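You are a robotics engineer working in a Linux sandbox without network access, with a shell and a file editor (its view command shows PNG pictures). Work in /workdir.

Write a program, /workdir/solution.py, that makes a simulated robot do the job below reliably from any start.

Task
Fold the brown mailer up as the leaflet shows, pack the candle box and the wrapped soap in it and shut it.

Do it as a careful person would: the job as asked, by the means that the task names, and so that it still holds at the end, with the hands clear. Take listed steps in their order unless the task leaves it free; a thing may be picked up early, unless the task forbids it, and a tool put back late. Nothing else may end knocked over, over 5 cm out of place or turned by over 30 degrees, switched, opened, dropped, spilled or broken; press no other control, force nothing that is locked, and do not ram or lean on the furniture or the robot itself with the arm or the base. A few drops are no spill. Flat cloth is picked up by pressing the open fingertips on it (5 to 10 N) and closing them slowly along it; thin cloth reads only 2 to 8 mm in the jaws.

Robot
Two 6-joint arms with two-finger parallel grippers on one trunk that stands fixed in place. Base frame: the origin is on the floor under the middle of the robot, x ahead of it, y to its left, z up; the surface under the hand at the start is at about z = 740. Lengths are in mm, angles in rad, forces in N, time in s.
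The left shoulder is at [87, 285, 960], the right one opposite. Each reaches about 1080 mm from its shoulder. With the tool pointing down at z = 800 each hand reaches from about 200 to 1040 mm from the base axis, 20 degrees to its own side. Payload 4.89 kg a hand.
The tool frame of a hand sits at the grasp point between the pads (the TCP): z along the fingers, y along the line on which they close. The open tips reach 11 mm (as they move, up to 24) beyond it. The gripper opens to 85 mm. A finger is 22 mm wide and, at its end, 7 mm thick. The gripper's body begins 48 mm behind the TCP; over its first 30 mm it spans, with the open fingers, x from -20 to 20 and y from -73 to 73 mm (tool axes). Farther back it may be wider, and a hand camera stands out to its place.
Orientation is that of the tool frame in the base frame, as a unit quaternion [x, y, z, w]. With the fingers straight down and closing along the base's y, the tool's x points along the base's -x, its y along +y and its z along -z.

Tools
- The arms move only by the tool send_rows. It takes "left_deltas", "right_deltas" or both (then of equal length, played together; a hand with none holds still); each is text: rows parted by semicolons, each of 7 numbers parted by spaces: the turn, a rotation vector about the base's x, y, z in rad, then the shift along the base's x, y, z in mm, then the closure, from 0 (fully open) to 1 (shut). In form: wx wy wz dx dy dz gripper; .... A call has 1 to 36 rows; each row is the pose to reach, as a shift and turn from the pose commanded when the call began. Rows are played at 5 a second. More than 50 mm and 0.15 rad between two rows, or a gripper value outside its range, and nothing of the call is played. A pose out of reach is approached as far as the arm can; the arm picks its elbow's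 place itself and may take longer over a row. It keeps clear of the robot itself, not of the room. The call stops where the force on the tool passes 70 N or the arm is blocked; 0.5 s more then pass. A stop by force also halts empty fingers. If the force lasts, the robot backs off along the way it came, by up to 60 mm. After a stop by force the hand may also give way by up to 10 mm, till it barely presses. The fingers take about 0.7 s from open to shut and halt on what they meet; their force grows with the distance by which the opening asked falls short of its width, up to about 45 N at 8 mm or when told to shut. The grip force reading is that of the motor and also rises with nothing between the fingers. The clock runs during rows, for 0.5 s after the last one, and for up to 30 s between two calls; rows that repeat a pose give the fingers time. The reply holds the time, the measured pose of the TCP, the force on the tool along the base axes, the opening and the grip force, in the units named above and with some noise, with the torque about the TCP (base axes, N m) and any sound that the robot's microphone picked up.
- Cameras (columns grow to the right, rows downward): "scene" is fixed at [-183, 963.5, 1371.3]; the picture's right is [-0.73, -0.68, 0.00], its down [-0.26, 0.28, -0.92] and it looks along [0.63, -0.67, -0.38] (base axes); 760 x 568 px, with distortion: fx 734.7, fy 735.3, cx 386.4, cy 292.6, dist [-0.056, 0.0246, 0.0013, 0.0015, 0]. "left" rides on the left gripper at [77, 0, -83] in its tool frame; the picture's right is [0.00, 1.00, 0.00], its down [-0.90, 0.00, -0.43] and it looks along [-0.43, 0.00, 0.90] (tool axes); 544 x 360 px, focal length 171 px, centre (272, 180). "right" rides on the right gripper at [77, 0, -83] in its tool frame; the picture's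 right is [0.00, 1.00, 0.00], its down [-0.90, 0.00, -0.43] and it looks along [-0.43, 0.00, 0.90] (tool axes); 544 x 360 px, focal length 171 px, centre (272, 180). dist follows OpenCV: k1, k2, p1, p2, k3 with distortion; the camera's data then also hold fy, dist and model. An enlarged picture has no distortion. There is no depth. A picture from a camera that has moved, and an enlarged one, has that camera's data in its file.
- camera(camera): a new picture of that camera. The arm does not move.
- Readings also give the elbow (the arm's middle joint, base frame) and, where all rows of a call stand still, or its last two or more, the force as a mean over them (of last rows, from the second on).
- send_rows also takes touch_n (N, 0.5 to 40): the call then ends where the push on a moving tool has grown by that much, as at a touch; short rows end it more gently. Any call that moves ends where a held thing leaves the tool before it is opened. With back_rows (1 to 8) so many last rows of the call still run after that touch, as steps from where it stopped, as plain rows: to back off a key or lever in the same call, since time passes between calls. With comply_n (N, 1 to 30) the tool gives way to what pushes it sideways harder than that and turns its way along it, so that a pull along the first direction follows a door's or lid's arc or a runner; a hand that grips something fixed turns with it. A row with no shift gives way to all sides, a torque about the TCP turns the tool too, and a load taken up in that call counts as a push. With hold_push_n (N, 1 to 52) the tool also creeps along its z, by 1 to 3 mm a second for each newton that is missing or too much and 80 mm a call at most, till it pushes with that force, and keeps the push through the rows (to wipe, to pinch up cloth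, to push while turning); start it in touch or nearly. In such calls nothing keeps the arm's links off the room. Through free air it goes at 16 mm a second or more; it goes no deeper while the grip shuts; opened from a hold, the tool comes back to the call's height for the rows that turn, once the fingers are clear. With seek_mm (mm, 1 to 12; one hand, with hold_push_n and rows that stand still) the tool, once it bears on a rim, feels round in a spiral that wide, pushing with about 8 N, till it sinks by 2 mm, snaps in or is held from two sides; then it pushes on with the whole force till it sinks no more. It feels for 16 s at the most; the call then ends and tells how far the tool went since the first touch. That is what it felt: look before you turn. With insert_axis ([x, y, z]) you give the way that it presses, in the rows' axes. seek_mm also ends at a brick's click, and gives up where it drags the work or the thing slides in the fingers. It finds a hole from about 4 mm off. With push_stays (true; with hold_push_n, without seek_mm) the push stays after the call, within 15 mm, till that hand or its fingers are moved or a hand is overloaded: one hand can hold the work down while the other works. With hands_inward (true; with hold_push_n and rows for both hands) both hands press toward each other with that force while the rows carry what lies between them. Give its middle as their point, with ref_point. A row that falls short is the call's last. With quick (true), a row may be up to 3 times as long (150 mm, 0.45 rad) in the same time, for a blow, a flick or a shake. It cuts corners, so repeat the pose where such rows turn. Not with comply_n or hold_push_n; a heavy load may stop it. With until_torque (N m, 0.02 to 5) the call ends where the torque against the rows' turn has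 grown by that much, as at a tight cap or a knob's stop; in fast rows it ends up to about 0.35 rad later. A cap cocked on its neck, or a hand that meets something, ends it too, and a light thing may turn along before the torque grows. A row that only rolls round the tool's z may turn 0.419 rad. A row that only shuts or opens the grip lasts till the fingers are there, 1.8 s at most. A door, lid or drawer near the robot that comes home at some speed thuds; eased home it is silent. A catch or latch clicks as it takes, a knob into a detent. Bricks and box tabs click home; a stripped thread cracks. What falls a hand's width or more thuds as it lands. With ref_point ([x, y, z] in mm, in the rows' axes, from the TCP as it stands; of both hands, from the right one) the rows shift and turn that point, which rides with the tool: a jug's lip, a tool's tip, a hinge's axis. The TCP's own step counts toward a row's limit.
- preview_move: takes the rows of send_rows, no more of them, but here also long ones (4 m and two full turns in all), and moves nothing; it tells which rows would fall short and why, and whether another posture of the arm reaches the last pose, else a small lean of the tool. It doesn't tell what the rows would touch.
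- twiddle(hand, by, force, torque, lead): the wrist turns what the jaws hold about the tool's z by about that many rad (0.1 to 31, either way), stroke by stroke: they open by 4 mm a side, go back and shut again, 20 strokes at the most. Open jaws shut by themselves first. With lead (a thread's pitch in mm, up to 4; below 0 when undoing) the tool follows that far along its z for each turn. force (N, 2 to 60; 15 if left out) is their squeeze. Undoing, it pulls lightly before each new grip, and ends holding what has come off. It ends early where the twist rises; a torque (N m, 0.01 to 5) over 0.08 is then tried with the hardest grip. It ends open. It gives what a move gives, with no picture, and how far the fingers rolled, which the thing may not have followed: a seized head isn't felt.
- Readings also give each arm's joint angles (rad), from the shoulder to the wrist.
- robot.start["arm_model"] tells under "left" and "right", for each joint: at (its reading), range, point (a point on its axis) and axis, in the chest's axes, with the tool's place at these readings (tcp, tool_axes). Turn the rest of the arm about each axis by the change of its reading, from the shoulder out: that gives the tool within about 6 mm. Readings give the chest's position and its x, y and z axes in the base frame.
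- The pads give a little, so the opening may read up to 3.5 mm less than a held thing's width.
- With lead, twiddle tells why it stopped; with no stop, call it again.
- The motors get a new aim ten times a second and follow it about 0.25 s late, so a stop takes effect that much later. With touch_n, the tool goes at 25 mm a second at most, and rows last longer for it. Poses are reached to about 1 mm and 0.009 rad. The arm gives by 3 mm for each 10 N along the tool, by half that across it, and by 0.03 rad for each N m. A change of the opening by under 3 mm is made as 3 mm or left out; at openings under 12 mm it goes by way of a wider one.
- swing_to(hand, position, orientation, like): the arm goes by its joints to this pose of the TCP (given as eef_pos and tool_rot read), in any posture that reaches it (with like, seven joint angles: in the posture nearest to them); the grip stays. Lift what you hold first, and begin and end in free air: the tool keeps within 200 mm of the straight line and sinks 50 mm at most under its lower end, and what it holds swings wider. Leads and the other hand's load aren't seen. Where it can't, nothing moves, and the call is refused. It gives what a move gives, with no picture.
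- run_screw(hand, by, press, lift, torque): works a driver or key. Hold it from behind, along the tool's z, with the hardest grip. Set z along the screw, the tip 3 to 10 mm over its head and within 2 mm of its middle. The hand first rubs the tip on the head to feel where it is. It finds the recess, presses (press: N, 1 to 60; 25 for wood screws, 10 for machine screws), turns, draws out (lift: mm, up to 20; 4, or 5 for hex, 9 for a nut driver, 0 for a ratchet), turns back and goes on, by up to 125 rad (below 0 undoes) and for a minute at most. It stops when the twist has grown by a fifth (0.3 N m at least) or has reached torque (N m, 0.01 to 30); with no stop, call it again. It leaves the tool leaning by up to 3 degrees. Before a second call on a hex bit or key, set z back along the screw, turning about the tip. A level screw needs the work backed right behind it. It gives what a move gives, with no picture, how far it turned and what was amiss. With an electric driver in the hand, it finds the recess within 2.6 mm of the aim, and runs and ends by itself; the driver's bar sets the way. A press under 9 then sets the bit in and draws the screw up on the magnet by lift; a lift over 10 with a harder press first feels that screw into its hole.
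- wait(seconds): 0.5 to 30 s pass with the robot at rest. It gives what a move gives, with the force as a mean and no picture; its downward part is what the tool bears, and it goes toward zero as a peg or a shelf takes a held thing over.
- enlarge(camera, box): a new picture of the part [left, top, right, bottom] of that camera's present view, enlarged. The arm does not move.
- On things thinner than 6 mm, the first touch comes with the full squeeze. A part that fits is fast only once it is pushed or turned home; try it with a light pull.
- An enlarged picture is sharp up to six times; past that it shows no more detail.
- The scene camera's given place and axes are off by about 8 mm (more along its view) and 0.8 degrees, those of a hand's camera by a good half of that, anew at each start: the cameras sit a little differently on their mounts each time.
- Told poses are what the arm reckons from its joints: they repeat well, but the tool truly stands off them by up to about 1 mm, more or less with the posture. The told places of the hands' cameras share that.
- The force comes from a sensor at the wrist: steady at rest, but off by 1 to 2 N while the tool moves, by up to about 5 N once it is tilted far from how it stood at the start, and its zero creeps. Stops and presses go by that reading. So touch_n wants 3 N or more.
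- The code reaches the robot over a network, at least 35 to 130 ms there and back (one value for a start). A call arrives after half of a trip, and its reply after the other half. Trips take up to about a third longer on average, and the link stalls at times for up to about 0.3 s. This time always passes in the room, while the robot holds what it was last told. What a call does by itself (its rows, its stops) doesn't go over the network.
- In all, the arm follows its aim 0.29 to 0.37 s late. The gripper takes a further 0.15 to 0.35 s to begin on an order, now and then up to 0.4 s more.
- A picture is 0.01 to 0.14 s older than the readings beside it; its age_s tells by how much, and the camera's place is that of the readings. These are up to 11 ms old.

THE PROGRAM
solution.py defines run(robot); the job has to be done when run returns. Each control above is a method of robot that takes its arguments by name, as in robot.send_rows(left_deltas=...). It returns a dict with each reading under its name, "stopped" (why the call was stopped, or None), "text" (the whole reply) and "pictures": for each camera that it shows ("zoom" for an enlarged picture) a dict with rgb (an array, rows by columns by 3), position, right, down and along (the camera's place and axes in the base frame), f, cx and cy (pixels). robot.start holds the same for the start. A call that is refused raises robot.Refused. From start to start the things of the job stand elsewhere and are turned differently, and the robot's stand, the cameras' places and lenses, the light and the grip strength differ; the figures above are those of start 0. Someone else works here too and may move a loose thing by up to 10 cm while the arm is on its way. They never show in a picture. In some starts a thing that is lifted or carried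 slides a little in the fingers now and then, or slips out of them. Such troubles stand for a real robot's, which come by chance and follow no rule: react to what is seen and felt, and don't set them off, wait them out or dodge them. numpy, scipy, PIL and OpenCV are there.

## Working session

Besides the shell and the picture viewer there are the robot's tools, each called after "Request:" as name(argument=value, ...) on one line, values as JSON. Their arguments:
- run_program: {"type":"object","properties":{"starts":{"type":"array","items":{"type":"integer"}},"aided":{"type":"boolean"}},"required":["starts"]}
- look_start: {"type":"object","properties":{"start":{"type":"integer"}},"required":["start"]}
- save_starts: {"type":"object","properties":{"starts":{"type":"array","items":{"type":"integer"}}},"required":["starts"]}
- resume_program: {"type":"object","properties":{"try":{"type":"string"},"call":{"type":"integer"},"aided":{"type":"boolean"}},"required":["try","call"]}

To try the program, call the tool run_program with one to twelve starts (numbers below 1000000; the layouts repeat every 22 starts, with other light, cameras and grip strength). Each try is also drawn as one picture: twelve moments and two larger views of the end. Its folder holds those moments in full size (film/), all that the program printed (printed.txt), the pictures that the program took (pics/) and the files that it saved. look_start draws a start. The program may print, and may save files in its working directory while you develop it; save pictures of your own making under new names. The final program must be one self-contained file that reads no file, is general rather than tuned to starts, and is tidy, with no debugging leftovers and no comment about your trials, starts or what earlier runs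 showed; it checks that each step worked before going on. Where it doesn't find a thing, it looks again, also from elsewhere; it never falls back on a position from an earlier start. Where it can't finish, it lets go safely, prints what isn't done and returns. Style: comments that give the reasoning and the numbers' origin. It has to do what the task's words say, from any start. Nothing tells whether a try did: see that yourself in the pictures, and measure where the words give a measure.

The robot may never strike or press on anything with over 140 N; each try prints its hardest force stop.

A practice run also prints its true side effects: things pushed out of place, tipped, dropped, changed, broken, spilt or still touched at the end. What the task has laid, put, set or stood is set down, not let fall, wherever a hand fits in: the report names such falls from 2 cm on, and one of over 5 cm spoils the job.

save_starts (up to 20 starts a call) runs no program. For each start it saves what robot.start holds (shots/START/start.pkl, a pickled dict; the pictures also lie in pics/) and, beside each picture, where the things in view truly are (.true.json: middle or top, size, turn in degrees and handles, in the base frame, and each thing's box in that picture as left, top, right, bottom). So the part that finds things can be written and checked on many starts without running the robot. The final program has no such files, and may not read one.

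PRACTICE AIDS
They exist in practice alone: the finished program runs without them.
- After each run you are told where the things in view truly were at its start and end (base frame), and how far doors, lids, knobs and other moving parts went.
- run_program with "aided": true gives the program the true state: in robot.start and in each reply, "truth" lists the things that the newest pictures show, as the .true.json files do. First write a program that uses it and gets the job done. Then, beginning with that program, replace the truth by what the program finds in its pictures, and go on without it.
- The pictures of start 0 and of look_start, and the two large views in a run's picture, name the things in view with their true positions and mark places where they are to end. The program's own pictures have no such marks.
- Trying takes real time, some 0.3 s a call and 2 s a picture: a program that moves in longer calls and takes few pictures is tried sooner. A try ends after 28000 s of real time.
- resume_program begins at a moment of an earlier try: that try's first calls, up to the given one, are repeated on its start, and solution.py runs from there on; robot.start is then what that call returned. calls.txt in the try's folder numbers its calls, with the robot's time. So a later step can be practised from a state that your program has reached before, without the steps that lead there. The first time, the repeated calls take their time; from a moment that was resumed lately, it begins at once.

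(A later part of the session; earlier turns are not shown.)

```bash
cd /workdir; wc -l dev/*.py; cat dev/model.py dev/bot.py
```

```text
   90 dev/bot.py
   26 dev/chk.py
   18 dev/e1.py
   24 dev/e10.py
   24 dev/e2.py
   26 dev/e3.py
   24 dev/e4.py
   23 dev/e5.py
   29 dev/e6.py
   32 dev/e7.py
   37 dev/e8.py
   22 dev/e9.py
   89 dev/hooks.py
   59 dev/kin.py
   66 dev/lib0.py
  116 dev/looks.py
    4 dev/m.py
  153 dev/model.py
   96 dev/sight.py
  592 dev/stages.py
 1550 total
import re
from contextlib import suppress
from functools import partial
from typing import Callable, NamedTuple

import cv2
import numpy as np
from scipy.ndimage import map_coordinates
from scipy.optimize import least_squares
from scipy.spatial.transform import Rotation

TABLE = 740.0
UP = np.array([0.0, 0.0, 1.0])
HAND = {1: 'right', -1: 'left'}
GOODS = {'candle box': (150, 48, 18), 'soap': (85, 52, 21)}


class Trouble(Exception):
    """A step did not go as planned."""


def unit(v):
    v = np.asarray(v, float)
    return v / np.linalg.norm(v)


def turn(axis, degrees):
    return cv2.Rodrigues(unit(axis) * np.radians(degrees))[0]


def wrapped(degrees, period=360):
    return (degrees + period / 2) % period - period / 2


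def placed(points, place):
    """Points of a thing that stands on the table at place = (x, y, yaw), in the base frame."""
    return points @ turn(UP, place[2]).T + [place[0], place[1], TABLE]


def mirrored(half):
    return half + [(-x, y) for x, y in half[::-1]]


def make_panels():
    panels = {
        'base': (None, (0, 0), (1, 0), mirrored([(108, -61.5), (108, 61.5)])),
        'front': ('base', (0, -61.5), (-1, 0), mirrored([(105, -61.5), (105, -124)])),
        'back': ('base', (0, 61.5), (1, 0), mirrored([(105, 61.5), (105, 124.3)])),
        'lid': ('back', (0, 124.3), (1, 0), mirrored([(97, 124.3), (97, 244.1)])),
        'tuck': ('lid', (0, 244.1), (1, 0), mirrored([(92, 244.1), (92, 277), (87, 291), (73, 298)])),
    }
    ear = [(105, 63.5), (159, 63.5), (162, 66), (162, 106), (136, 119), (105, 121)]
    right = {
        'front ear': ('front', 105, [(x, -y) for x, y in ear]),
        'back ear': ('back', 105, ear),
        'outer': ('base', 108.2, [(108.2, -62.5), (171.4, -62.5), (171.4, 62.5), (108.2, 62.5)]),
        'top': ('outer', 171.4, [(171.4, -58.5), (178, -58.5), (178, 58.5), (171.4, 58.5)]),
        'inner': ('top', 178, [(178, -58.5), (238.5, -56), (238.5, 56), (178, 58.5)]),
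        'wing': ('lid', 97.1, [(97.1, 126), (110, 129), (126, 140), (151, 175), (151, 215), (97.1, 236)]),
    }
    for side in (1, -1):
        for name, (parent, x, outline) in right.items():
            parent = (parent, side) if parent in right else parent
            panels[name, side] = (parent, (side * x, 0), (0, -side), [(side * a, b) for a, b in outline])
    return panels


PANELS = make_panels()


def folded(panel, angles):
    """Rotation and shift that take a panel of the flat blank to its folded place."""
    parent, (x, y), (ax, ay), _ = PANELS[panel]
    if parent is None:
        return np.eye(3), np.zeros(3)
    rot, shift = folded(parent, angles)
    own, pivot = turn((ax, ay, 0), angles.get(panel, 0)), np.array([x, y, 1.5])
    return rot @ own, shift + rot @ (pivot - own @ pivot)


def spot(panel, angles, x, y, z=1.5):
    rot, shift = folded(panel, angles)
    return rot @ [x, y, z] + shift


def slab(outline, height):
    return np.array([(x, y, z) for z in (0, height) for x, y in outline], float)


SLABS = {panel: slab(outline, 3) for panel, (*_, outline) in PANELS.items()}


def mailer_solids(angles):
    """Corners of each panel, with the creases at these angles."""
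    return [SLABS[panel] @ rot.T + shift for panel in PANELS for rot, shift in [folded(panel, angles)]]


def cuboid(length, width, height):
    return slab(mirrored([(length / 2, -width / 2), (length / 2, width / 2)]), height)


def tip_reach(width):
    return np.sqrt(57.5 ** 2 - (width / 2 - 5.5) ** 2) - 33.0


def axes(z, x):
    z = unit(z)
    x = unit(np.asarray(x, float) - z * (z @ x))
    return np.column_stack([x, np.cross(z, x), z])


def aim(side, lean, toward, camera):
    """Tool axes: wrist leaning by `lean` toward azimuth `toward`; camera at azimuth `camera` before the lean."""
    way = lambda a: np.array([side * np.cos(np.radians(a)), np.sin(np.radians(a)), 0.0])
    return turn(np.cross(UP, way(toward)), lean) @ axes(-UP, way(camera))


class Pose:
    """Tool pose by its TCP, axes and opening."""

    def __init__(self, point, rot, width):
        self.point, self.rot, self.width = np.array(point, float), rot, float(width)

    def moved(self, shift=(0, 0, 0), rot=np.eye(3), about=(0, 0, 0), width=None):
        point = rot @ (self.point - about) + about + np.asarray(shift, float)
        return Pose(point, rot @ self.rot, self.width if width is None else width)

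    def backed(self, by, width=None):
        return self.moved(-by * self.rot[:, 2], width=width)

    def tip(self):
        return self.point + self.rot[:, 2] * tip_reach(self.width)


def tips_at(point, rot, width, finger=None):
    """Pose with the middle between the fingertips at point, or the inner edge of the tip that lies toward `finger`."""
    y = 0 if finger is None else np.sign(rot[:, 1] @ finger) * width / 2
    return Pose(np.asarray(point, float) - rot @ [0, y, tip_reach(width)], rot, width)


def rod_at(point, normal, rot):
    """Shut fingers whose nearest corner touches the face with this outward normal at point."""
    x, y, z = np.asarray(normal) @ rot
    clear = max(11 * abs(x) + 7 * abs(y), 7.5 * abs(x) + 13.2 * abs(y) + 7 * z)
    return tips_at(point + clear * np.asarray(normal), rot, 0)


def finger_at(point, normal, rot, width, finger):
    """One open finger, the one toward `finger`, touching the face with this outward normal at point."""
    x, y, z = np.asarray(normal) @ rot
    y *= -np.sign(rot[:, 1] @ finger)
    clear = max(11 * abs(x) + max(0, 7 * y), 7.5 * abs(x) + 13.2 * y + 7 * z)
    return tips_at(point + clear * np.asarray(normal), rot, width, finger)


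class Job:
    """The robot's hands and cameras, and what is known about the things."""

    def __init__(self, robot):
        self.robot, self.reading, self.clicked = robot, robot.start, False
        self.told = {side: self.measured(side) for side in HAND}
        self.mounts = {side: np.zeros(6) for side in HAND}
        self.place, self.angles, self.goods, self.edge, self.views = np.array([680.0, 0, -90]), {}, {}, None, []
        self.load = None

    def read(self, side, name):
        return self.reading[f'{HAND[side]}_{name}']

    def measured(self, side):
        width = self.read(side, 'grip_width')
        rot = Rotation.from_quat(self.read(side, 'tool_rot')).as_matrix()
        return Pose(self.read(side, 'eef_pos'), rot, 0 if width < 12 else min(85, width))

    def resync(self, side):
        self.told[side] = self.measured(side).moved(width=self.told[side].width)

    def at(self, side, place=None):
        x, y, yaw = self.place if place is None else place
        return self.told[side].moved((-x, -y, -TABLE)).moved(rot=turn(UP, -yaw))

    def height(self, side):
        return self.measured(side).tip()[2] - TABLE

    def push(self, side):
        return self.read(side, 'ft_force')[2]

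    def holds(self, side, name):
        return abs(self.read(side, 'grip_width') - GOODS[name][1]) < 4 and self.read(side, 'gripper_force') > 5

    def view(self, side):
        return View(self.robot.camera(camera=HAND[side])['pictures'][HAND[side]], self.mounts[side])

    def rows(self, side, path, step):
        """Poses from the commanded one through the path, within the limits of a row."""
        if (np.linalg.norm(self.read(side, 'ft_force')) < 3
                and np.linalg.norm(self.measured(side).point - self.told[side].point) > 2.5):
            self.resync(side)
        rows = [self.told[side]]
        for b in path:
            a = rows[-1]
            swing = Rotation.from_matrix(b.rot @ a.rot.T).as_rotvec()
            count = int(max(np.linalg.norm(b.point - a.point) / step, np.linalg.norm(swing) / 0.14)) + 1
            rows += [Pose(a.point + k * (b.point - a.point), cv2.Rodrigues(k * swing)[0] @ a.rot,
                          a.width + k * (b.width - a.width)) for k in np.arange(1, count + 1) / count]
        return rows[1:]

    def deltas(self, side, rows):
        a = self.told[side]
        return ';'.join(' '.join(f'{v:.4f}' for v in (*Rotation.from_matrix(b.rot @ a.rot.T).as_rotvec(),
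                                                      *(b.point - a.point), np.clip(1 - b.width / 85, 0, 1)))
                        for b in rows)

    def go(self, paths, step=45, hold=0, place=None, **options):
        """Move the hands along paths given in the mailer's frame, or in that of `place`. Tells if a touch ended it."""
        x, y, yaw = self.place if place is None else place
        paths = {side: [pose.moved((x, y, TABLE), turn(UP, yaw)) for pose in path + path[-1:] * hold]
                 for side, path in paths.items()}
        while any(paths.values()):
            rows = {side: self.rows(side, path, step) for side, path in paths.items()}
            count = max(map(len, rows.values()))
            rows = {side: own + own[-1:] * (count - len(own)) for side, own in rows.items()}
            reply = self.reading = self.robot.send_rows(
                **{f'{HAND[side]}_deltas': self.deltas(side, own[:36]) for side, own in rows.items()}, **options)
            self.clicked |= 'click' in reply['text']
            stop = re.search(r'(?:stopped in|as far as the arm can:) row (\d+).*', reply['text'])
            short = re.findall(r'short by ([\d.]+) mm and ([\d.]+) rad', reply['text'])
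            played = min(int(stop[1]) if stop else 36, count)
            for side, own in rows.items():
                self.told[side] = own[played - 1]
                if reply['stopped'] or short or 'hold_push_n' in options:
                    self.resync(side)
            if self.load and not self.holds(*self.load[:2]):
                raise Trouble(f'the {self.load[1]} has slipped out of the fingers')
            if stop and 'as much as was asked' in stop[0]:
                return True
            if stop and 'held thing left' in stop[0]:
                played -= 1
            elif reply['stopped']:
                raise Trouble(reply['stopped'])
            if any(float(mm) > 15 or float(rad) > 0.2 for mm, rad in short):
                raise Trouble('a pose is out of reach')
            paths = {side: own[played:] for side, own in rows.items()}
        return False
```

```bash
cd /workdir; cat dev/stages.py
```

```text
def grasp_frame(place):
    """The hand for a good, and the good's place with the yaw that keeps the wrist mid-range."""
    side = 1 if place[1] < 0 else -1
    easy = -90 - side * 45
    return side, np.array([place[0], place[1], easy + wrapped(place[2] - easy, 180)])


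def shoulder(side):
    return np.array([60.0, -side * 420])


def grasp(name, side, place, width):
    home = turn(UP, -place[2])[:2, :2] @ (shoulder(side) - place[:2])
    way = unit(home) * [16, 1]
    lean = way * max(np.linalg.norm(home) - 905, 0) / 4.5 / (way @ unit(home))
    lean = np.clip(lean, (-28, -9), (28, 9))
    rot = cv2.Rodrigues(np.radians([-lean[1], lean[0], 0]))[0] @ aim(side, 0, 0, 0)
    return tips_at([0, 0, max(GOODS[name][2] - 11, 3 + abs(rot[2, :2]) @ [11, 47])], rot, width)


def take(job, name):
    """Grip a good across its width; returns the hand and the grip in the good's frame."""
    for _ in range(4):
        if ('outer', -1) in job.angles:
            make_room(job, name)
        side, place = grasp_frame(job.goods[name])
        job.go({side: [grasp(name, side, place, 85).moved(UP * 120)]}, hold=1, place=place)
        seen = find_good([job.view(side)], name)
        job.goods[name] = seek_good(job, name) if seen is None else seen
        if seen is None or np.linalg.norm(seen[:2] - place[:2]) > 30:
            continue
        job.goods[name] = place = np.array([*seen[:2], place[2] + wrapped(seen[2] - place[2], 180)])
        grip = grasp(name, side, place, GOODS[name][1] - 2)
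        wide = grasp(name, side, place, 80)
        job.go({side: [wide.moved(UP * 22)]}, step=30, place=place)
        if not job.go({side: [wide]}, step=5, place=place, touch_n=5):
            job.go({side: [grasp(name, side, place, grip.width + 6)] * 3 + [grip]}, hold=4, place=place)
            if job.holds(side, name):
                job.load = side, name, grip
                return side, grip
        job.go({side: [wide.moved(UP * 10)]}, hold=3, place=place)
    raise Trouble(f'no grip on the {name}')


def set_down(job, side, grip, place):
    job.load = None
    job.go({side: [grip]}, step=4, hold=1, place=place, touch_n=4)
    pose = job.at(side, place).moved(width=grip.width + 8)
    job.go({side: [pose]}, hold=3, place=place)
    job.go({side: [pose.moved(UP * 100)]}, step=15, place=place)


def slides(place, edge):
    """Places through which the blank is slid to the table's edge, at most 60 degrees of turn for each touch-down."""
    twist = wrapped(-90 - place[2])
    count = int(abs(twist) / 60) + 1
    return [np.array([edge + (72 if k == count else 120), 0, place[2] + twist * k / count]) for k in range(1, count + 1)]


def clear_the_way(job):
    cell = 5
    cells = np.stack(np.meshgrid(np.arange(0, 1200, cell), np.arange(-800, 800, cell), TABLE), axis=-1)[:, :, 0]

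    def covered(solids, places):
        image = np.zeros(cells.shape[:2], np.uint8)
        for place in places:
            for solid in solids:
                corners = np.rint((placed(solid, place) - cells[0, 0])[:, :2] / cell).astype(np.int32)
                cv2.fillConvexPoly(image, cv2.convexHull(corners), 1)
        return image > 0

    stops = [job.place] + slides(job.place, job.edge)
    needed = covered(mailer_solids({}), [p for a, b in zip(stops, stops[1:]) for p in np.linspace(a, b, 15)])
    needed |= abs(cells[..., 1]) < 330
    bare = np.any([view.shows(view.masks['table'], cells) for view in job.views], axis=0)
    for name, (length, width, height) in GOODS.items():
        side, place = grasp_frame(job.goods[name])
        if not (covered([cuboid(length + 30, width + 30, height)], [place]) & needed).any():
            continue
        room = cv2.distanceTransform((bare & ~needed).astype(np.uint8), cv2.DIST_L2, 5) * cell
        reach = np.linalg.norm(cells[..., :2] - shoulder(side), axis=-1)
        merit = np.minimum(room, length / 2 + 30) - 0.03 * np.linalg.norm(cells[..., :2] - place[:2], axis=-1)
        merit[(reach > 850) | (side * cells[..., 1] > 0)] = -np.inf
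        move_good(job, name, cells[np.unravel_index(merit.argmax(), merit.shape)][:2])


def move_good(job, name, target):
    side, grip = take(job, name)
    place = np.array([*target, job.goods[name][2]])
    job.go({side: [grip.moved(UP * 25)]}, step=10, place=job.goods[name])
    job.go({side: [grip.moved(UP * 25), grip.moved(UP * 10)]}, step=25, place=place)
    set_down(job, side, grip, place)
    job.goods[name] = place


def aligned(job):
    return abs(job.place[0] - job.edge - 74) < 11 and abs(job.place[1]) < 30 and abs(wrapped(job.place[2] + 90)) < 4


PRESS_SPOTS = np.array([(x, y, 0) for x, y in mirrored([(60, -100), (135, -88), (140, 0), (208, 0), (135, 88), (120, 185), (50, 268)])])


def slide_blank(job):
    start, end = job.place, slides(job.place, job.edge)[0]
    way = np.linspace(start, end, 12)
    tracks = np.array([placed(PRESS_SPOTS, place)[:, :2] for place in way])
    fit = {s: ((tracks[..., 0] > job.edge + 20) & (np.linalg.norm(tracks - shoulder(s), axis=-1) < 970)).all(axis=0)
           for s in HAND}
    apart = (tracks[:, :, None, 1] - tracks[:, None, :, 1]).min(axis=0) * np.outer(fit[-1], fit[1])
    if apart.max() < 130:
        raise Trouble('the hands cannot both get on the blank')
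    spots = dict(zip((-1, 1), PRESS_SPOTS[list(np.unravel_index(apart.argmax(), apart.shape))]))
    across = turn(UP, -90 - (start[2] + end[2]) / 2)
    tips = {s: press_pose(s, 0, 0, 0, 18, -50).moved(spots[s], across) for s in HAND}
    job.go({s: [tips[s].moved(UP * 110)] for s in HAND})
    job.go({s: [tips[s].moved(UP * 30)] for s in HAND}, step=30)
    job.go({s: [tips[s].moved(UP * -5)] for s in HAND}, step=6, hold=2)
    job.go({s: [tips[s].moved((x, y, -5), turn(UP, yaw)) for x, y, yaw in way] for s in HAND},
           step=15, hold=1, place=(0, 0, 0))
    job.place = end
    job.go({s: [tips[s].moved(UP * 15), tips[s].moved(UP * 60)] for s in HAND}, step=10)


def press_pose(side, x, y, width, lean=5, toward=-90, camera=-90):
    pose = tips_at([side * x, y, 3], aim(side, lean, toward, camera), width)
    return pose.moved(UP * 11 * abs(pose.rot[2, 0]))


def hold_down(job, side, pose, height=90):
    job.go({side: [pose.moved(UP * height), pose.moved(UP * 12), pose.moved(UP * 3)]})
    bear_down(job, side, pose)


def bear_down(job, side, pose):
    job.go({side: [pose]}, hold=9, hold_push_n=32, push_stays=True, insert_axis=[0, 0, -1])
    if job.push(side) < 20 or abs(job.height(side) - pose.tip()[2]) > 8:
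        raise Trouble('the holding hand has missed the card')


def check_pinch(job, side):
    if not 1.2 < job.read(side, 'grip_width') < 7:
        raise Trouble('the fingers have missed the card')


def let_up(job, side, height=100):
    job.go({side: [job.at(side).moved(UP * 20)]}, step=8)
    job.go({side: [job.at(side).moved(UP * height)]})


def pinch_front(angle, width, radius=36, off=0):
    rot, _ = folded('front', {'front': angle})
    return tips_at(spot('front', {'front': angle}, -45, -61.5 - radius, 1.5 + off), axes(rot[:, 1] + [0.32, 0, 0], [-1, 0, 0]), width)


def fold_front(job):
    align(job)
    hold_down(job, 1, press_pose(1, 62, 15, 50, 30, 0, 0))
    rot = aim(-1, 35, -90, 0)
    under = lambda y, z: tips_at([-45, y, z], rot, 85, -UP)
    lifted = lambda a: tips_at(spot('front', {'front': a}, -45, -124, 0) + 12 * rot[:, 2], rot, 85, -UP)
    job.go({-1: [under(-150, 60), under(-145, 0), under(-130, -12), under(-118, -11)]})
    job.go({-1: [lifted(a) for a in (5, 10, 20, 30, 40, 50)]}, step=8)
    job.go({-1: [pinch_front(55, w, 36 + w * 11 / 85, w / 2 - 1.5) for w in (85, 70, 55, 40, 25, 12)]
            + [pinch_front(55, 0)]}, step=8, hold=4)
    check_pinch(job, -1)
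    let_up(job, 1)
    job.go({1: [standby(1)]})
    job.go({-1: [pinch_front(a, 0) for a in np.linspace(55, 146, 12)]}, step=8, hold=2)
    job.go({-1: [pinch_front(a, 0) for a in np.linspace(146, 80, 8)]}, step=8)
    let_go(job, -1)


def let_go(job, side):
    pose = job.at(side)
    job.go({side: [pose.moved(width=40)]}, hold=3)
    job.go({side: [pose.backed(90, 40)]})


def grip_front(job, side):
    pose = lambda y, w: tips_at([side * 45, y, 38], aim(side, 25, 0, 0), w)
    job.go({side: [pose(-66, 60).backed(100), pose(-66, 60)]})
    job.go({side: [pose(-62, 0)]}, hold=5)
    check_pinch(job, side)
    job.go({side: [pose(-61.5, 0).moved(-2 * UP)]}, hold=1)


def under_tuck(angle, width=85):
    x = np.interp(angle, (7, 40), (68, 58))
    off = np.interp(angle, (7, 40, 60, 90, 112), (18, 26, 21, 11, 12))
    return tips_at(spot('lid', {'back': angle}, x, 267, -off), aim(1, 52, 0, -90), width, -UP)


def on_back(angle, y=112):
    rot = aim(1, np.interp(y, (112, 267), (40, 50)), np.interp(y, (112, 190, 267), (25, 25, 5)), 180)
    point = spot('lid', {'back': angle}, np.interp(y, (112, 267), (30, 60)), y, 0)
    return rod_at(point, -folded('back', {'back': angle})[0][:, 2], rot)


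def raise_lid(job):
    grip_front(job, -1)
    grip = job.at(-1)
    start = under_tuck(6.8)
    job.go({-1: [grip.moved(rot=turn((0, -1, 0), 10), about=(-241, 0, 0))],
            1: [start.moved((70, 15, 100)), start.moved((55, 15, 0))]}, step=30)
    job.go({1: [start.moved((25, 0, 0)), start]}, step=15)
    job.go({-1: [grip]}, step=8)
    let_go(job, -1)
    hold_down(job, -1, press_pose(-1, 50, -18, 70, 0))
    job.go({1: [under_tuck(a) for a in np.linspace(8, 98, 12)]}, step=20, hold=1)
    job.go({1: [under_tuck(a) for a in np.linspace(98, 42, 6)]}, step=20)
    let_up(job, -1)


def fold_back(job):
    angle = job.angles.get('back', 0)
    if angle < 25:
        raise_lid(job)
        angle = 42
    else:
        job.go({1: [under_tuck(angle).moved((80, 0, 0)), under_tuck(angle)]}, step=30)
    hold_down(job, -1, press_pose(-1, 205, 0, 85, 25, 0, 0))
    job.go({1: [under_tuck(a) for a in np.linspace(angle, 105, 8)] + [under_tuck(108, 0)]}, step=20, hold=1)
    job.go({1: [on_back(112, 267)]}, step=20)
    job.go({1: [on_back(a, y) for a, y in np.linspace((112, 267), (122, 112), 4)]}, step=12, hold=1)
    job.go({1: [on_back(a) for a in np.linspace(122, 158, 7)]}, step=5, hold=3)
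    job.go({1: [on_back(a) for a in np.linspace(158, 115, 5)]
            + [on_back(115).moved((40, 70, 10)), on_back(115).moved((190, 70, 100))]}, step=20)
    let_up(job, -1)
    job.angles.update({'lid': 0, **{('back ear', s): -6 for s in HAND}, **{('front ear', s): -4 for s in HAND}})


def drag(job, side, place):
    grip_front(job, side)
    grip = job.at(side)
    job.place = place
    job.go({side: [grip]}, step=15, hold=1)
    let_go(job, side)
    look(job, {})


def centre(job):
    wanted = np.array([min(job.edge + 170, 680), 0, -90])
    if np.linalg.norm(job.place[:2] - wanted[:2]) > 25 or abs(wrapped(job.place[2] - wanted[2])) > 8:
        drag(job, -1, wanted)


EAR_AIMS = {'back': ((0, 45, 25), (45, 45, 0), (90, 40, -20), (130, 30, -45), (165, 22, -70)),
            'front': ((0, 40, -30), (45, 40, -20), (90, 40, 0), (130, 30, 20), (165, 20, 50))}


def on_ear(side, wall, angle, gap=0):
    panel, way = (wall + ' ear', side), 1 if wall == 'back' else -1
    angles = {wall: np.interp(angle, (-30, 0, 90, 150), (80, 88, 86, 70)), panel: angle}
    keys = np.array(EAR_AIMS[wall])
    lean, toward = (np.interp(angle, keys[:, 0], keys[:, k]) for k in (1, 2))
    return rod_at(spot(panel, angles, side * 147, way * 82, -gap), -folded(panel, angles)[0][:, 2], aim(side, lean, toward, -90))


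def fold_ears(job, side):
    centre(job)
    hold_down(job, -side, press_pose(-side, 45, -8, 60, 0))
    for wall in ('back', 'front'):
        start = on_ear(side, wall, -25, 10)
        job.go({side: [start.backed(30).moved(UP * 80), start.backed(30), start]})
        job.go({side: [on_ear(side, wall, a) for a in np.linspace(-25, 165, 16)]}, step=10, hold=1)
        job.go({side: [on_ear(side, wall, a) for a in np.linspace(165, 65, 7)] + [on_ear(side, wall, 65).backed(110)]}, step=20)
    let_up(job, -side)


def on_side(side, outer, top, inner, radius, lean, finger, gap=0, y=-8):
    angles = {('outer', side): outer, ('top', side): top, ('inner', side): inner}
    point, normal = spot(('inner', side), angles, side * (178 + radius), y, -gap), -folded(('inner', side), angles)[0][:, 2]
    width = 75 if finger > 0 else 65 if outer < 80 else (117 - side * point[0]) / np.cos(np.radians(lean))
    return finger_at(point, normal, aim(side, lean, 0, -90), width, [finger * side, 0, 0])


CREASE = ((55, 0, 0, 46, 35), (70, 0, 0, 35, 35), (88, 0, 0, 16, 33), (90, 20, 4, 16, 28), (90, 45, 6, 16, 18), (90, 66, 8, 16, 10))
ROLL = ((48, 35, 0, 42, 40), (62, 55, 0, 42, 38), (75, 65, 0, 42, 35), (85, 78, 4, 40, 30), (86, 88, 10, 38, 20), (87, 90, 24, 37, 10), (88, 90, 40, 38, 3), (89, 90, 55, 42, 0), (90, 90, 70, 49, 0))


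def crease_side(job, side, pivot):
    grip = job.at(-side)
    rot = aim(side, 35, 0, -90)
    lifted = lambda a: tips_at(spot(('inner', side), {('outer', side): a}, side * 238.5, -8, 0) + 12 * rot[:, 2], rot, 85, -UP)
    start = lifted(7)
    tilt = np.degrees(34 / (238 + pivot))
    job.go({-side: [grip.moved(rot=turn((0, -side, 0), tilt), about=(-side * pivot, 0, 0))],
            side: [start.moved((side * 30, 0, 100)), start.moved((side * 30, 0, 0))]}, step=30)
    job.go({side: [start]}, step=10)
    job.go({-side: [grip]}, step=6)
    job.go({side: [lifted(a) for a in np.linspace(7, 50, 7)]}, step=12)
    job.go({side: [on_side(side, *k, 1) for k in CREASE]}, step=5, hold=2)
    job.go({side: [on_side(side, *k, 1) for k in ((90, 35, 0, 16, 20), (70, 35, 0, 25, 30), (45, 35, 0, 35, 35))]
            + [on_side(side, 45, 35, 0, 35, 35, 1, 30)]}, step=10)


def on_ears(side, angle, gap=0):
    x, y, z = spot(('back ear', side), {'back': angle, ('back ear', side): 82}, side * 152, 111)
    return tips_at([x, 0, z + gap], aim(side, 0, 0, 0), 2 * y - 7)


def press_ears(job, side):
    job.go({side: [job.at(side).moved(width=40)]}, hold=3)
    job.go({side: [job.at(side).backed(70), on_ears(side, 62, 40), on_ears(side, 62, 6)]})
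    job.go({side: [on_ears(side, a, -1) for a in np.linspace(62, 91, 24)] + [on_ears(side, 91, -3)]}, step=3, hold=2)
    if job.push(side) < 3:
        raise Trouble('the fingers have missed the ears')


def raise_side(job, side):
    if job.angles.get(('inner', side), 0) < 35:
        start = on_side(side, *ROLL[0], -1, 20)
        job.go({side: [start.moved((0, 0, 30)), start] + [on_side(side, *k, -1) for k in ROLL[:4]]}, step=8)
    else:
        beside = lambda x, z: tips_at([side * x, -8, z], aim(side, 35, 0, -90), 55, -UP)
        job.go({side: [beside(175, 100), beside(175, 45), beside(115, 45)]}, step=8)


def palm_on(side, x, height, width, lean=38):
    rot = aim(side, lean, -90, -90)
    return Pose([side * x, -17, height] - rot @ [11, 0, -50], rot, width)


def squeeze(job, side, pose):
    job.go({side: [pose(13), pose(0)]}, step=1.5, hold=4)
    if not 6 < job.read(side, 'grip_width') < 16:
        raise Trouble('the double wall is not between the fingers')


def astride_wall(side, width):
    return tips_at([side * 104.9, -8, 20], aim(side, 0, 0, -90), width)


def latch(job, side):
    swung = lambda height, angle: palm_on(side, 105, height, 24).moved(rot=turn((0, -side, 0), angle), about=(side * 105, -17, height))
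    job.go({side: [astride_wall(side, 24)]}, hold=3)
    job.go({side: [swung(71, 0)]}, step=6)
    squeeze(job, side, partial(palm_on, side, 104.9, 71))
    job.go({side: [swung(71, 0)]}, hold=3)
    job.go({side: [swung(64, 0)] + [swung(64, a) for a in np.linspace(2, 12, 6)]}, step=2, hold=1)
    for force in (35, 48, 56, 62, 64, 64):
        try:
            job.go({side: [job.at(side).moved(-UP * 0.42 * (force - job.push(side)))]}, step=2, hold=8)
        except Trouble:
            pass
        if job.clicked and force > 35:
            break
    job.go({side: [swung(72, 0)]}, step=6)
    job.go({side: [palm_on(side, 105, 72, 40).backed(80)]})
    if not job.clicked:
        raise Trouble('the tabs have not clicked home')


def push_ears_in(job, side):
    pose = lambda x, z: tips_at([side * x, 0, z], aim(side, 12, -65, 0), 26)
    job.go({side: [pose(165, 110), pose(165, 30)]})
    job.go({side: [pose(110, 30), pose(110, 30), pose(130, 30), pose(150, 110)]}, step=15)


def roll_side(job, side):
    if side == 1:
        press_ears(job, -side)
    raise_side(job, side)
    if side == 1:
        job.go({-side: [on_ears(-side, 91, 3)]}, hold=1)
    job.go({side: [on_side(side, *k, -1) for k in ROLL[4:]]}, step=5, hold=1)
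    job.go({side: [astride_wall(side, 30).moved((-side * 8, 0, 0))]}, step=3)
    squeeze(job, side, partial(astride_wall, side))
    if side == 1:
        let_up(job, -side, 40)
        grip_front(job, -side)


def fold_side(job, side):
    centre(job)
    grip_front(job, -side)
    job.clicked = False
    outer = job.angles.get(('outer', side), 0)
    if outer < 25:
        push_ears_in(job, side)
        crease_side(job, side, 241 if side == 1 else 110)
    if outer < 80:
        roll_side(job, side)
    else:
        job.go({side: [astride_wall(side, 50).moved(UP * 90), astride_wall(side, 50)]}, step=15)
        squeeze(job, side, partial(astride_wall, side))
    latch(job, side)
    let_go(job, -side)
    job.angles.update({'front': 89.5, 'back': 89.5, ('front ear', side): 89.5, ('back ear', side): 89.5})


STACK = {'candle box': (3, -4), 'soap': (21, -6)}


def outline_in_mailer(job, name):
    return ((placed(cuboid(*GOODS[name]), job.goods[name]) - [*job.place[:2], 0]) @ turn(UP, job.place[2]))[:, :2]


def lies_inside(job, name):
    return (abs(outline_in_mailer(job, name)) < (108, 68)).all()


def make_room(job, name):
    x, y = outline_in_mailer(job, name).mean(axis=0)
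    if abs(x) < 230 and abs(y) < 200:
        side = -1 if x > 0 else 1
        drag(job, side, job.place + [*(turn(UP, job.place[2]) @ [side * min(260 - abs(x), 140), 0, 0])[:2], 0])


def pack(job, name):
    floor, y = STACK[name]
    centre(job)
    side = 1
    if not lies_inside(job, name):
        side, grip = take(job, name)
        job.go({side: [grip.moved(UP * 40)]}, step=15, place=job.goods[name])
        job.go({side: [grip.moved((side * x, y, z)) for x, z in ((270, 40), (200, 80), (0, 80), (0, floor + 15))]}, step=20)
        set_down(job, side, grip.moved((0, y, floor + 3)), job.place)
    above = tips_at([0, -10, 130], aim(side, 0, 0, 0), 55)
    job.go({side: [above]}, hold=1)
    seen = find_good([job.view(side)], name, floor)
    job.go({side: [above.moved((side * 190, -10, 20))]})
    job.goods[name] = seek_good(job, name) if seen is None else seen
    if not lies_inside(job, name):
        raise Trouble(f'the {name} does not lie in the mailer')


def hold_rim(job, side):
    pose = tips_at([side * 113, -18, 64], aim(side, 30, 0, 0), 60)
    job.go({side: [pose.backed(70), pose.backed(5)]})
    bear_down(job, side, pose)


def leave_rim(job, side):
    job.go({side: [job.at(side).moved(UP * 20)]}, step=8)
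    job.go({side: [job.at(side).backed(70)]})


WING_AIMS = ((0, 40, 40), (45, 45, 20), (90, 48, -10), (130, 42, -45), (165, 32, -75))


def on_wing(side, angle, gap=0):
    angles = {'back': 90, 'lid': np.interp(angle, (0, 20, 90, 165), (0, 8, 0, -9)), ('wing', side): angle}
    keys = np.array(WING_AIMS)
    lean, toward = (np.interp(angle, keys[:, 0], keys[:, k]) for k in (1, 2))
    return rod_at(spot(('wing', side), angles, side * 137, 180, -gap), -folded(('wing', side), angles)[0][:, 2], aim(side, lean, toward, -90))


def fold_wing(job, side):
    centre(job)
    hold_rim(job, -side)
    start = on_wing(side, -5, 12)
    job.go({side: [start.moved((side * 70, 20, 70)), start.moved((side * 10, 15, 10)), start]})
    job.go({side: [on_wing(side, a) for a in np.linspace(-5, 168, 15)]}, step=10, hold=2)
    job.go({side: [on_wing(side, a) for a in np.linspace(165, 65, 7)] + [on_wing(side, 65).backed(80)]}, step=20)
    leave_rim(job, -side)


def pinch_tuck(lid, tuck, width=0):
    angles = {'back': 90, 'lid': lid, 'tuck': tuck}
    rot, _ = folded('tuck', angles)
    return tips_at(spot('tuck', angles, 20, 244.1 + 17), axes(-rot[:, 1], [1, 0, 0]), width)


def crease_tuck(job):
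    hold_rim(job, -1)
    keys = ((job.angles['lid'], job.angles.get('tuck', 0)), (-14, 30), (-14, 94), (56, 10), (28, 40))
    start = pinch_tuck(*keys[0], 50)
    job.go({1: [start.backed(55).moved((120, -20, 0)), start.backed(55), start]})
    job.go({1: [pinch_tuck(*keys[0])]}, hold=5)
    check_pinch(job, 1)
    for a, b in zip(keys, keys[1:]):
        job.go({1: [pinch_tuck(*k) for k in np.linspace(a, b, 9)]}, hold=1)
    job.go({1: [pinch_tuck(*keys[-1], 40)]}, hold=3)
    job.go({1: [pinch_tuck(*keys[-1], 40).backed(60), pinch_tuck(*keys[-1], 40).backed(60).moved((150, 0, 0))]})
    leave_rim(job, -1)


def astride(lid, tuck, radius, width, past):
    angles = {'back': 90, 'lid': lid, 'tuck': tuck}
    rot, shift = folded('lid', angles)
    point = spot('tuck', angles, 15, 244.1 + radius, 0)
    slope = np.arcsin((point - shift) @ rot[:, 2] / np.hypot(width, past)) + np.arctan(past / width)
    chord = np.cos(slope) * rot[:, 1] + np.sin(slope) * rot[:, 2]
    along = np.cross([1, 0, 0], chord)
    return tips_at(point + past * along, axes(along, [1, 0, 0]), width, chord)


def on_lid(angle, radius):
    return finger_at(spot('lid', {'back': 90, 'lid': angle}, 15, 124.3 + radius, 0), -folded('lid', {'back': 90, 'lid': angle})[0][:, 2],
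                     aim(1, 0, 0, 0), 54, [0, 1, 0])


def shut(job):
    hold_rim(job, -1)
    lid, tuck = job.angles['lid'], job.angles['tuck']
    if lid < 64:
        low = min(lid + 10, 55)
        keys = ((lid, tuck, 61, 85, 13), (lid + 3, tuck + 4, 54, 85, 13), (low, 100, 54, 85, 10), (low, 112, 46, 70, 0),
                (low, 122, 33, 54, 0), (62, 122, 32, 54, 0), (67, 117, 31, 54, 0), (72, 111, 27, 54, 0), (76, 106, 22, 54, 0))
        start = astride(*keys[0])
        job.go({1: [start.moved((120, -30, 70)), start.moved((0, -10, 50)), start.backed(15)]})
        job.go({1: [start] + [astride(*k) for a, b in zip(keys, keys[1:5]) for k in np.linspace(a, b, 5)[1:]]}, step=6, hold=1)
        job.go({1: [astride(*k) for k in np.linspace(keys[4], keys[5], 4)]}, step=6, hold=1)
        job.go({1: [astride(*k) for k in keys[6:]]}, step=5, hold=1)
    else:
        job.go({1: [on_lid(lid, 85).moved(UP * 80)]})
    job.go({1: [on_lid(77, 85), on_lid(84, 103)]}, step=5)
    job.go({1: [on_lid(91, 103)]}, step=2, hold=3)
    job.go({1: [on_lid(91, 103).moved(UP * 70)]}, step=10)
    leave_rim(job, -1)


def align(job):
    for _ in range(6):
        clear_the_way(job)
        if aligned(job):
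            return
        slide_blank(job)
        look(job, {})
    raise Trouble('the blank does not come to the edge')


def retreat(job):
    load, job.load = job.load, None
    if load and job.holds(*load[:2]):
        side, name, grip = load
        with suppress(Trouble):
            job.go({side: [job.at(side).moved(UP * max(0, 100 - job.height(side)))]}, step=20)
            job.go({side: [grip.moved(UP * 90), grip.moved(UP * 10)]}, step=20, place=job.goods[name])
            set_down(job, side, grip, job.goods[name])
    for side in HAND:
        if job.height(side) < 205:
            for back, up in ((0, 0), (70, 0), (0, 60)):
                with suppress(Trouble):
                    job.go({side: [job.at(side).backed(back, max(job.told[side].width, 40)).moved(UP * up)]}, step=15, hold=2)
    if load:
        job.goods[load[1]] = seek_good(job, load[1])


class Step(NamedTuple):
    words: str
    action: Callable
    creases: dict = {}
    least: dict = {}
    by_feel: bool = True


def side_step(side):
    return Step(f'roll and latch the {HAND[side]} wall', partial(fold_side, side=side),
                {('outer', side): 89.6, ('top', side): 93.7, ('inner', side): 85.7}, {('outer', side): 80})


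def ears_step(side):
    ears = [('back ear', side), ('front ear', side)]
    return Step(f'fold the {HAND[side]} ears', partial(fold_ears, side=side), dict.fromkeys(ears, 85), dict.fromkeys(ears, 65))


STEPS = [
    Step('find the things', survey),
    Step('slide the blank to the edge', align),
    Step('calibrate the cameras', calibrate),
    Step('fold the front wall', fold_front, {'front': 76}, {'front': 60}, False),
    Step('fold the back wall', fold_back, {'back': 74}, {'back': 58}, False),
    *map(ears_step, HAND),
    *map(side_step, HAND),
    *(Step(f'pack the {name}', partial(pack, name=name)) for name in GOODS),
    *(Step(f'fold the {HAND[s]} wing', partial(fold_wing, side=s), {('wing', s): 90}, {('wing', s): 75}, False) for s in (-1, 1)),
    Step('crease the tuck flap', crease_tuck, {'lid': 27, 'tuck': 40}, {'tuck': 22}, False),
    Step('shut the lid', shut, {'lid': 90, 'tuck': 90}, {'lid': 82}, False),
]


TRIES = 3


def carry_out(job, step):
    for _ in range(TRIES):
        smooth = True
        try:
            step.action(job)
        except Trouble as trouble:
            print(f'Trying to {step.words}: {trouble}.')
            smooth = False
            retreat(job)
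        if step.action not in (survey, align, calibrate) or not smooth:
            look(job, step.creases)
        if all(job.angles[hinge] > angle for hinge, angle in step.least.items()) and (smooth or not step.by_feel):
            return
    raise Trouble('every try has failed')
```

```bash
cd /workdir; cat dev/sight.py dev/looks.py dev/hooks.py dev/m.py mk.sh lg.sh
```

```text
class View:
    """A hand camera's picture, sorted by colour."""

    def __init__(self, picture, mount):
        self.mount = mount
        self.focal, self.centre = picture['f'], np.array([picture['cx'], picture['cy']]) - 0.5
        self.position = np.array(picture['position'], float)
        self.axes = np.column_stack([picture[k] for k in ('right', 'down', 'along')]).astype(float)
        rgb = cv2.GaussianBlur(picture['rgb'].astype(np.float32), (0, 0), 0.7) + 2
        red, blue = np.log(rgb[..., 0] / rgb[..., 1]), np.log(rgb[..., 2] / rgb[..., 1])
        lit = rgb.max(axis=2) > 30
        green = lit & (red < -0.1) & (blue < -0.1)
        if green.sum() < 500:
            raise Trouble('the table is not in view')
        table_red = np.median(red[green])
        red, blue = red - table_red, blue - np.median(blue[green])
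        self.masks = {'table': lit & (red < 0.09) & (abs(blue) < 0.15),
                      'card': lit & (red > 0.27) & (-0.35 < blue) & (blue < 0.03),
                      'candle box': lit & (red > 0.2) & (blue < -0.42) & (blue < -1.3 * red),
                      'soap': lit & (red > 0.25) & (blue > 0.33)}
        self.borders = self.find_borders(rgb[..., 0] - np.exp(table_red + 0.17) * rgb[..., 1])

    def find_borders(self, redness):
        """Sub-pixel points at which each thing borders on the table."""
        inside = (redness > 0).astype(np.uint8)
        points = np.argwhere(inside > cv2.erode(inside, cv2.getStructuringElement(cv2.MORPH_CROSS, (3, 3))))[::2]
        slope = np.stack(np.gradient(cv2.GaussianBlur(redness, (0, 0), 1)), axis=-1)[tuple(points.T)]
        inward = slope / (np.linalg.norm(slope, axis=1, keepdims=True) + 1e-6)
        sample = lambda image, t: map_coordinates(image.astype(np.float32), (points + t * inward).T, order=1)
        profile = np.array([sample(redness, t) for t in np.arange(-3, 2.6, 0.5)])
        share = np.clip((profile - profile[0]) / np.maximum(profile[-1] - profile[0], 1), 0, 1)
        exact = points + (2.75 - 0.5 * share.sum(axis=0))[:, None] * inward
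        beside_table = sample(self.masks['table'], -3) * sample(self.masks['table'], -4.5) > 0.5
        near = {name: sample(cv2.dilate(self.masks[name].astype(np.uint8), np.ones((5, 5))), 1) > 0 for name in GOODS}
        near['card'] = (sample(self.masks['card'], 2.5) > 0.5) & ~np.any(list(near.values()), axis=0)
        return {name: exact[beside_table & chosen, ::-1] for name, chosen in near.items()}

    def camera(self):
        return self.position + self.axes @ self.mount[:3], self.axes @ cv2.Rodrigues(np.radians(self.mount[3:]))[0]

    def pixels(self, points):
        position, axes = self.camera()
        seen = (points - position) @ axes
        return self.centre + self.focal * seen[..., :2] / np.maximum(seen[..., 2:], 10)

    def shows(self, image, points):
        """Value of an image at these points in the room; 0 where they are out of view."""
        column, row = np.moveaxis(np.rint(self.pixels(points)).astype(int), -1, 0)
        return np.pad(image, 1)[np.clip(row + 1, 0, image.shape[0] + 1), np.clip(column + 1, 0, image.shape[1] + 1)]

    def on_plane(self, pixels, z):
        position, axes = self.camera()
        rays = np.c_[(pixels - self.centre) / self.focal, np.ones(len(pixels))] @ axes.T
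        return position + rays * ((z - position[2]) / np.minimum(rays[:, 2:], -0.05))

    def misfit(self, name, solids):
        """How far (px) each border point of a thing lies outside the outline of these convex solids."""
        gaps = np.full(len(self.borders[name]), np.inf)
        for corners in np.split(self.pixels(np.vstack(solids)), np.cumsum([len(s) for s in solids[:-1]], dtype=int)):
            hull = corners[cv2.convexHull(corners.astype(np.float32), returnPoints=False)[:, 0]]
            along = np.roll(hull, -1, axis=0) - hull
            normals = along[:, ::-1] * [1, -1] / np.linalg.norm(along, axis=1, keepdims=True)
            gaps = np.minimum(gaps, (self.borders[name] @ normals.T - (hull * normals).sum(axis=1)).max(axis=1))
        return gaps


def search(views, solids, middle, span, step):
    """The few places (x, y, yaw) on a grid at which the solids lie most on card and least on the table."""
    mix = np.random.default_rng(0).dirichlet
    points = np.vstack([mix(np.full(len(s), 0.1), 16) @ s for s in solids])
    xs, ys, yaws = (np.arange(m - s, m + s + 1, d) for m, s, d in zip(middle, span, step))
    shifts = np.stack(np.meshgrid(xs, ys, 0), axis=-1).reshape(-1, 1, 3)
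    images = [view.masks['card'] - 1.0 * view.masks['table'] for view in views]
    scores = np.array([sum(view.shows(image, placed(points, (0, 0, yaw)) + shifts).mean(axis=1)
                           for view, image in zip(views, images)) for yaw in yaws])
    best = np.pad(scores.max(axis=1), 1, constant_values=-np.inf)
    peaks = np.flatnonzero((best[1:-1] >= best[:-2]) & (best[1:-1] > best[2:]) & (best[1:-1] > best.max() - 0.3))
    return [(*shifts[scores[k].argmax(), 0, :2], yaws[k]) for k in peaks]


def misfits(views, name, solids, place):
    solids = [placed(s, place) for s in solids]
    return np.concatenate([view.misfit(name, solids) for view in views])


def refine(misfit, guess, spread):
    """Least squares on border points, of which some belong to other things: the tolerance narrows from 4 px to 1."""
    guess = values = np.array(guess, float)
    for scale in (4, 1):
        def residuals(x):
            gaps = misfit(x)
            return np.r_[gaps / np.hypot(1, gaps / scale), (x - guess) / spread]
        values = least_squares(residuals, values, x_scale=spread, xtol=1e-5, ftol=1e-4, max_nfev=25).x
    return values


def standby(side):
    return tips_at([side * 290, -30, 210], aim(side, 15, 0, -90), 85)


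def find_good(views, name, floor=0):
    """Place of a good that lies this high above the table, or None."""
    length, width, height = GOODS[name]
    blobs = []
    for view in views:
        mask = cv2.morphologyEx(view.masks[name].astype(np.uint8), cv2.MORPH_CLOSE, np.ones((5, 5)))
        for contour in cv2.findContours(mask, cv2.RETR_EXTERNAL, cv2.CHAIN_APPROX_NONE)[0]:
            outline = view.on_plane(contour[:, 0], TABLE + floor + height / 2)[:, :2]
            (x, y), (a, b), yaw = cv2.minAreaRect(outline.astype(np.float32))
            if x < 1150 and abs(y) < 620 and 0.6 < max(a, b) / length < 1.6 and 0.5 < min(a, b) / width < 2:
                blobs.append((cv2.contourArea(contour), view, (x, y, yaw if a > b else yaw + 90)))
    if not blobs:
        return None
    _, view, place = max(blobs, key=lambda blob: blob[0])
    return refine(lambda x: misfits([view], name, [cuboid(length, width, height) + floor * UP], x), place, np.array([15., 15, 15]))


def find_edge(views):
    """The table's front edge: where, in line with the robot, the green begins."""
    xs = np.arange(300, 800, 2.0)
    cells = np.stack(np.meshgrid(xs, np.arange(-400, 401, 10), TABLE), axis=-1)[:, :, 0]
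    green = np.mean([view.shows(view.masks['table'], cells) for view in views], axis=(0, 1))
    return xs[np.argmax(green > green.max() / 3)]


def cost(views, angles, place):
    return np.minimum(misfits(views, 'card', mailer_solids(angles), place) ** 2, 9).sum()


def fit_mailer(views, angles, place):
    """Place and crease angles that bring the model's outline onto the card's."""
    hinges = list(angles)
    x = refine(lambda x: misfits(views, 'card', mailer_solids(dict(zip(hinges, x[3:]))), x[:3]),
               [*place, *angles.values()], np.array([30, 30, 15] + [4] * len(hinges)))
    return x[:3], dict(zip(hinges, x[3:]))


def find_mailer(views, angles, middle, span, step):
    fits = [fit_mailer(views, angles, place) for place in search(views, mailer_solids(angles), middle, span, step)]
    return min(fits, key=lambda fit: cost(views, fit[1], fit[0]))


def seen_well(views, angles, place):
    gaps = abs(misfits(views, 'card', mailer_solids(angles), place))
    return np.sum(gaps < 3) > max(120, 0.6 * np.sum(gaps < 25))


def overviews(job):
    """Pairs of pictures of the whole table, from ever other places."""
    for x, y in ((680, 190), (740, 340), (600, 260)):
        job.go({s: [tips_at([s * y, 0, 290], aim(s, 10, 90, -90), 85)] for s in HAND}, hold=1, place=(x, 0, -90))
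        job.views = [job.view(side) for side in HAND]
        yield job.views


def seek_good(job, name):
    for views in overviews(job):
        place = find_good(views, name)
        if place is not None:
            return place
    raise Trouble(f'the {name} is not to be seen')


def seek_mailer(job):
    for views in overviews(job):
        place, angles = find_mailer(views, job.angles, (750, 0, 0), (300, 400, 175), (20, 20, 10))
        if seen_well(views, angles, place):
            return place
    raise Trouble('the mailer is not to be seen')


def survey(job):
    job.place = seek_mailer(job)
    job.edge = find_edge(job.views)
    for name in GOODS:
        place = find_good(job.views, name)
        job.goods[name] = seek_good(job, name) if place is None else place


def calibrate(job):
    views = []
    for x, y, z, lean, toward, camera in ((190, 60, 230, 8, 180, 20), (150, -90, 250, 20, 0, -150), (290, -30, 210, 15, 0, -90)):
        job.go({s: [tips_at([s * x, y, z], aim(s, lean, toward, camera), 85)] for s in HAND}, hold=1)
        views += [job.view(side) for side in HAND]

    def misfit(x):
        job.mounts[1][:], job.mounts[-1][:] = x[3:9], x[9:]
        return misfits(views, 'card', mailer_solids({}), x[:3])

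    x = refine(misfit, [*job.place, *np.zeros(12)], np.array([30, 30, 15] + [5, 5, 5, 0.5, 0.5, 0.5] * 2))
    misfit(x)
    job.place, job.edge = x[:3], find_edge(views[-2:])


def look(job, expected):
    """Find the mailer anew, and measure the creases that were just worked."""
    job.angles.update(expected)
    for _ in range(2):
        job.go({side: [standby(side)] for side in HAND}, hold=1, place=(*job.place[:2], -90))
        job.views = views = [job.view(side) for side in HAND]
        place, angles = find_mailer(views, job.angles, job.place, (120, 120, 42), (12, 12, 6))
        for hinge, wanted in expected.items():
            angles[hinge] = min(range(-40, 121, 5), key=lambda a: cost(views, {**angles, hinge: a}, place) + ((a - wanted) / 8) ** 2)
        place, job.angles = fit_mailer(views, angles, place)
        if seen_well(views, job.angles, place):
            job.place = place
            return
        job.place = seek_mailer(job)




import sys, os, pickle, json, time
np.set_printoptions(precision=0, suppress=True, linewidth=220)
LOG = open('log.txt', 'w')
def log(*a): LOG.write(' '.join(map(str, a)) + '\n'); LOG.flush()
NAMES = {'front wall': 'front', 'back wall': 'back', 'lid': 'lid', 'tuck flap': 'tuck'}
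for _s, _h in HAND.items():
    for _a, _b in (('front ear',) * 2, ('back ear',) * 2, ('outer wall', 'outer'), ('wall top', 'top'), ('inner wall', 'inner'), ('lid wing', 'wing')): NAMES[f'{_h} {_a}'] = (_b, _s)
def ab(n): return n[0].upper() if isinstance(n, str) else 'RL'[n[1] < 0] + ''.join(w[0] for w in n[0].split()).lower()


class Spy:
    def __init__(self, robot):
        self.r, self.start, self.n, self.T, self.A, self.fresh, self.pics = robot, robot.start, 0, {}, {}, {}, []
        self.note(robot.start)
    def note(self, o):
        self.fresh = {}
        for t in o.get('truth') or []:
            n = t['name'].replace('brown mailer ', '').replace('wrapped ', '')
            if n in NAMES: self.A[NAMES[n]] = self.fresh[NAMES[n]] = t['now']
            elif 'centre' in t:
                if n in self.T and np.linalg.norm(np.subtract(t['centre'], self.T[n]['centre'])) > 12 and n != 'brown mailer': log('      *', n, self.T[n]['centre'], '->', t['centre'], t['yaw'], 'tilt', t['tilt'])
                self.T[n] = t
    def place(self, n='brown mailer'):
        t = self.T.get(n); return None if t is None else np.array([*t['centre'][:2], t['yaw']])
    def __getattr__(self, k):
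        def call(**kw):
            self.n += 1; o = getattr(self.r, k)(**kw); self.note(o)
            if k == 'camera': self.pics.append(o['pictures'][kw['camera']])
            if k == 'send_rows':
                for l in o['text'].split('\n'):
                    if not l.startswith(('time', 'left_', 'right_', 'chest', 'stops so far', 'left joints', 'right joints')) and 'held thing left' not in l: log('      >>', l[:170])
            return o
        return call


_go, _view = Job.go, Job.view
def go(self, paths, *a, **k):
    f = sys._getframe(1); r = self.robot
    try: return _go(self, paths, *a, **k)
    finally:
        pl = self.place if k.get('place') is None or not np.any(k['place']) else k['place']; R = turn(UP, -pl[2])
        st = ' | '.join('%s%s F%s w%.0f g%.0f' % (HAND[s][0], R @ (self.measured(s).tip() - [pl[0], pl[1], TABLE]), R @ self.read(s, 'ft_force'), self.read(s, 'grip_width'), self.read(s, 'gripper_force')) for s in paths)
        d = '' if r.place() is None or self.place is None else 'd%s' % np.r_[(turn(UP, -self.place[2]) @ np.r_[(r.place() - self.place)[:2], 0])[:2], wrapped(r.place()[2] - self.place[2])]
        log('  %s:%d #%d' % (f.f_code.co_name[:11], f.f_lineno - f.f_code.co_firstlineno, r.n), re.sub(r'\[ +', '[', re.sub(r'\.(?=[ \]])', '', re.sub(' +', ' ', ' '.join([st, *['(%.0f)' % self.push(s) for s in HAND if s not in paths], d])))), ' '.join('%s=%.0f' % (ab(n), v) for n, v in r.fresh.items() if abs(v) > 1.5 and abs(v - r.shown.get(n, 0)) > 1.5))
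        r.shown.update({n: v for n, v in r.fresh.items() if abs(v - r.shown.get(n, 0)) > 1.5})
Job.go = go
RECORD = []
def spied(fn):
    @__import__("functools").wraps(fn)
    def call(job, *a, **k):
        r = job.robot; n = len(r.pics); before = (None if job.place is None else np.array(job.place), dict(job.angles))
        try: return fn(job, *a, **k)
        finally:
            RECORD.append(dict(fn=fn.__name__, args=a, before=before, pics=r.pics[n:], mounts={s: m.copy() for s, m in job.mounts.items()}, true=r.place(), A=dict(r.A), T=dict(r.T), n=r.n))
            pickle.dump(RECORD, open('looks.pkl', 'wb'))
            e = '' if r.place() is None else 'err %.1f %.1f %.1f' % (*(job.place - r.place())[:2], wrapped(job.place[2] - r.place()[2]))
            log('  LOOK', fn.__name__, '%.1f %.1f %.1f' % tuple(job.place), e, ' '.join('%s=%.0f' % (ab(h), v) + ('/%.0f' % r.A[h] if h in r.A else '') for h, v in job.angles.items()), *(['edge', job.edge, *(' '.join('%.1f' % v for v in m) + ';' for m in job.mounts.values())] if fn.__name__ != 'look' else []))
    return call
look, survey, calibrate = map(spied, (look, survey, calibrate))
STEPS[0], STEPS[2] = STEPS[0]._replace(action=survey), STEPS[2]._replace(action=calibrate)
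_print = print
def print(*a, **k):
    _print(*a, **k)
    if not k: log('TROUBLE', *a)


def dev_run(robot, resume=None, last=99, first=None, patch=None):
    spy = Spy(robot); spy.shown = {}; job = Job(spy); states = {}
    if resume:
        if '*' in resume[0]:
            import glob
            def far(d):
                try: st = pickle.load(open(d + '/states.pkl', 'rb'))[resume[1]][1]
                except Exception: return 1e9
                t = float(re.search(r'STEP %d .* t=(\d+)' % resume[1], open(d + '/log.txt').read())[1])
                return np.linalg.norm(standby(1).moved((*st['place'][:2], TABLE), turn(UP, -90)).point - robot.start['right_eef_pos']) + abs(t - robot.start['time']) / 5
            resume = (os.path.basename(min(glob.glob('/workdir/runs/' + resume[0]), key=far)), resume[1]); log('RESUME', resume)
        states = pickle.load(open('/workdir/runs/%s/states.pkl' % resume[0], 'rb')); first = resume[1] if first is None else first
        spy.n, state = states[resume[1]]; job.__dict__.update(state)
        if patch: patch(job)
    for k in range(first or 0, min(last + 1, len(STEPS))):
        step = STEPS[k]
        states[k] = (spy.n, pickle.loads(pickle.dumps({n: v for n, v in job.__dict__.items() if n in ('mounts', 'place', 'angles', 'goods', 'edge', 'seen')}))); pickle.dump(states, open('states.pkl', 'wb'))
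        log('STEP', k, step.words, 'from call', spy.n, 't=%.0f' % job.reading['time'] if 'time' in job.reading else '')
        try: carry_out(job, step)
        except Trouble as t:
            print('GIVE UP', step.words, t); return


def run(robot):
    dev_run(robot)
cd /workdir; cat dev/model.py dev/sight.py dev/bot.py dev/looks.py dev/stages.py dev/hooks.py dev/m.py > solution.py; python3 -c "import solution" && rm -f log.txt
# usage: lg.sh [n last runs | run number] [grep pattern]
cd /workdir; n=${1:-1}
if [ $n -gt 20 ]; then ds=$(ls -d runs/$(printf %03d $n)_*); else ds=$(ls -d runs/* | sort -t/ -k2 -n | tail -$n); fi
for d in $ds; do echo "== $d"; grep -E "${2:-.}" $d/log.txt | cut -c1-220; tail -n 4 $d/printed.txt; done
```

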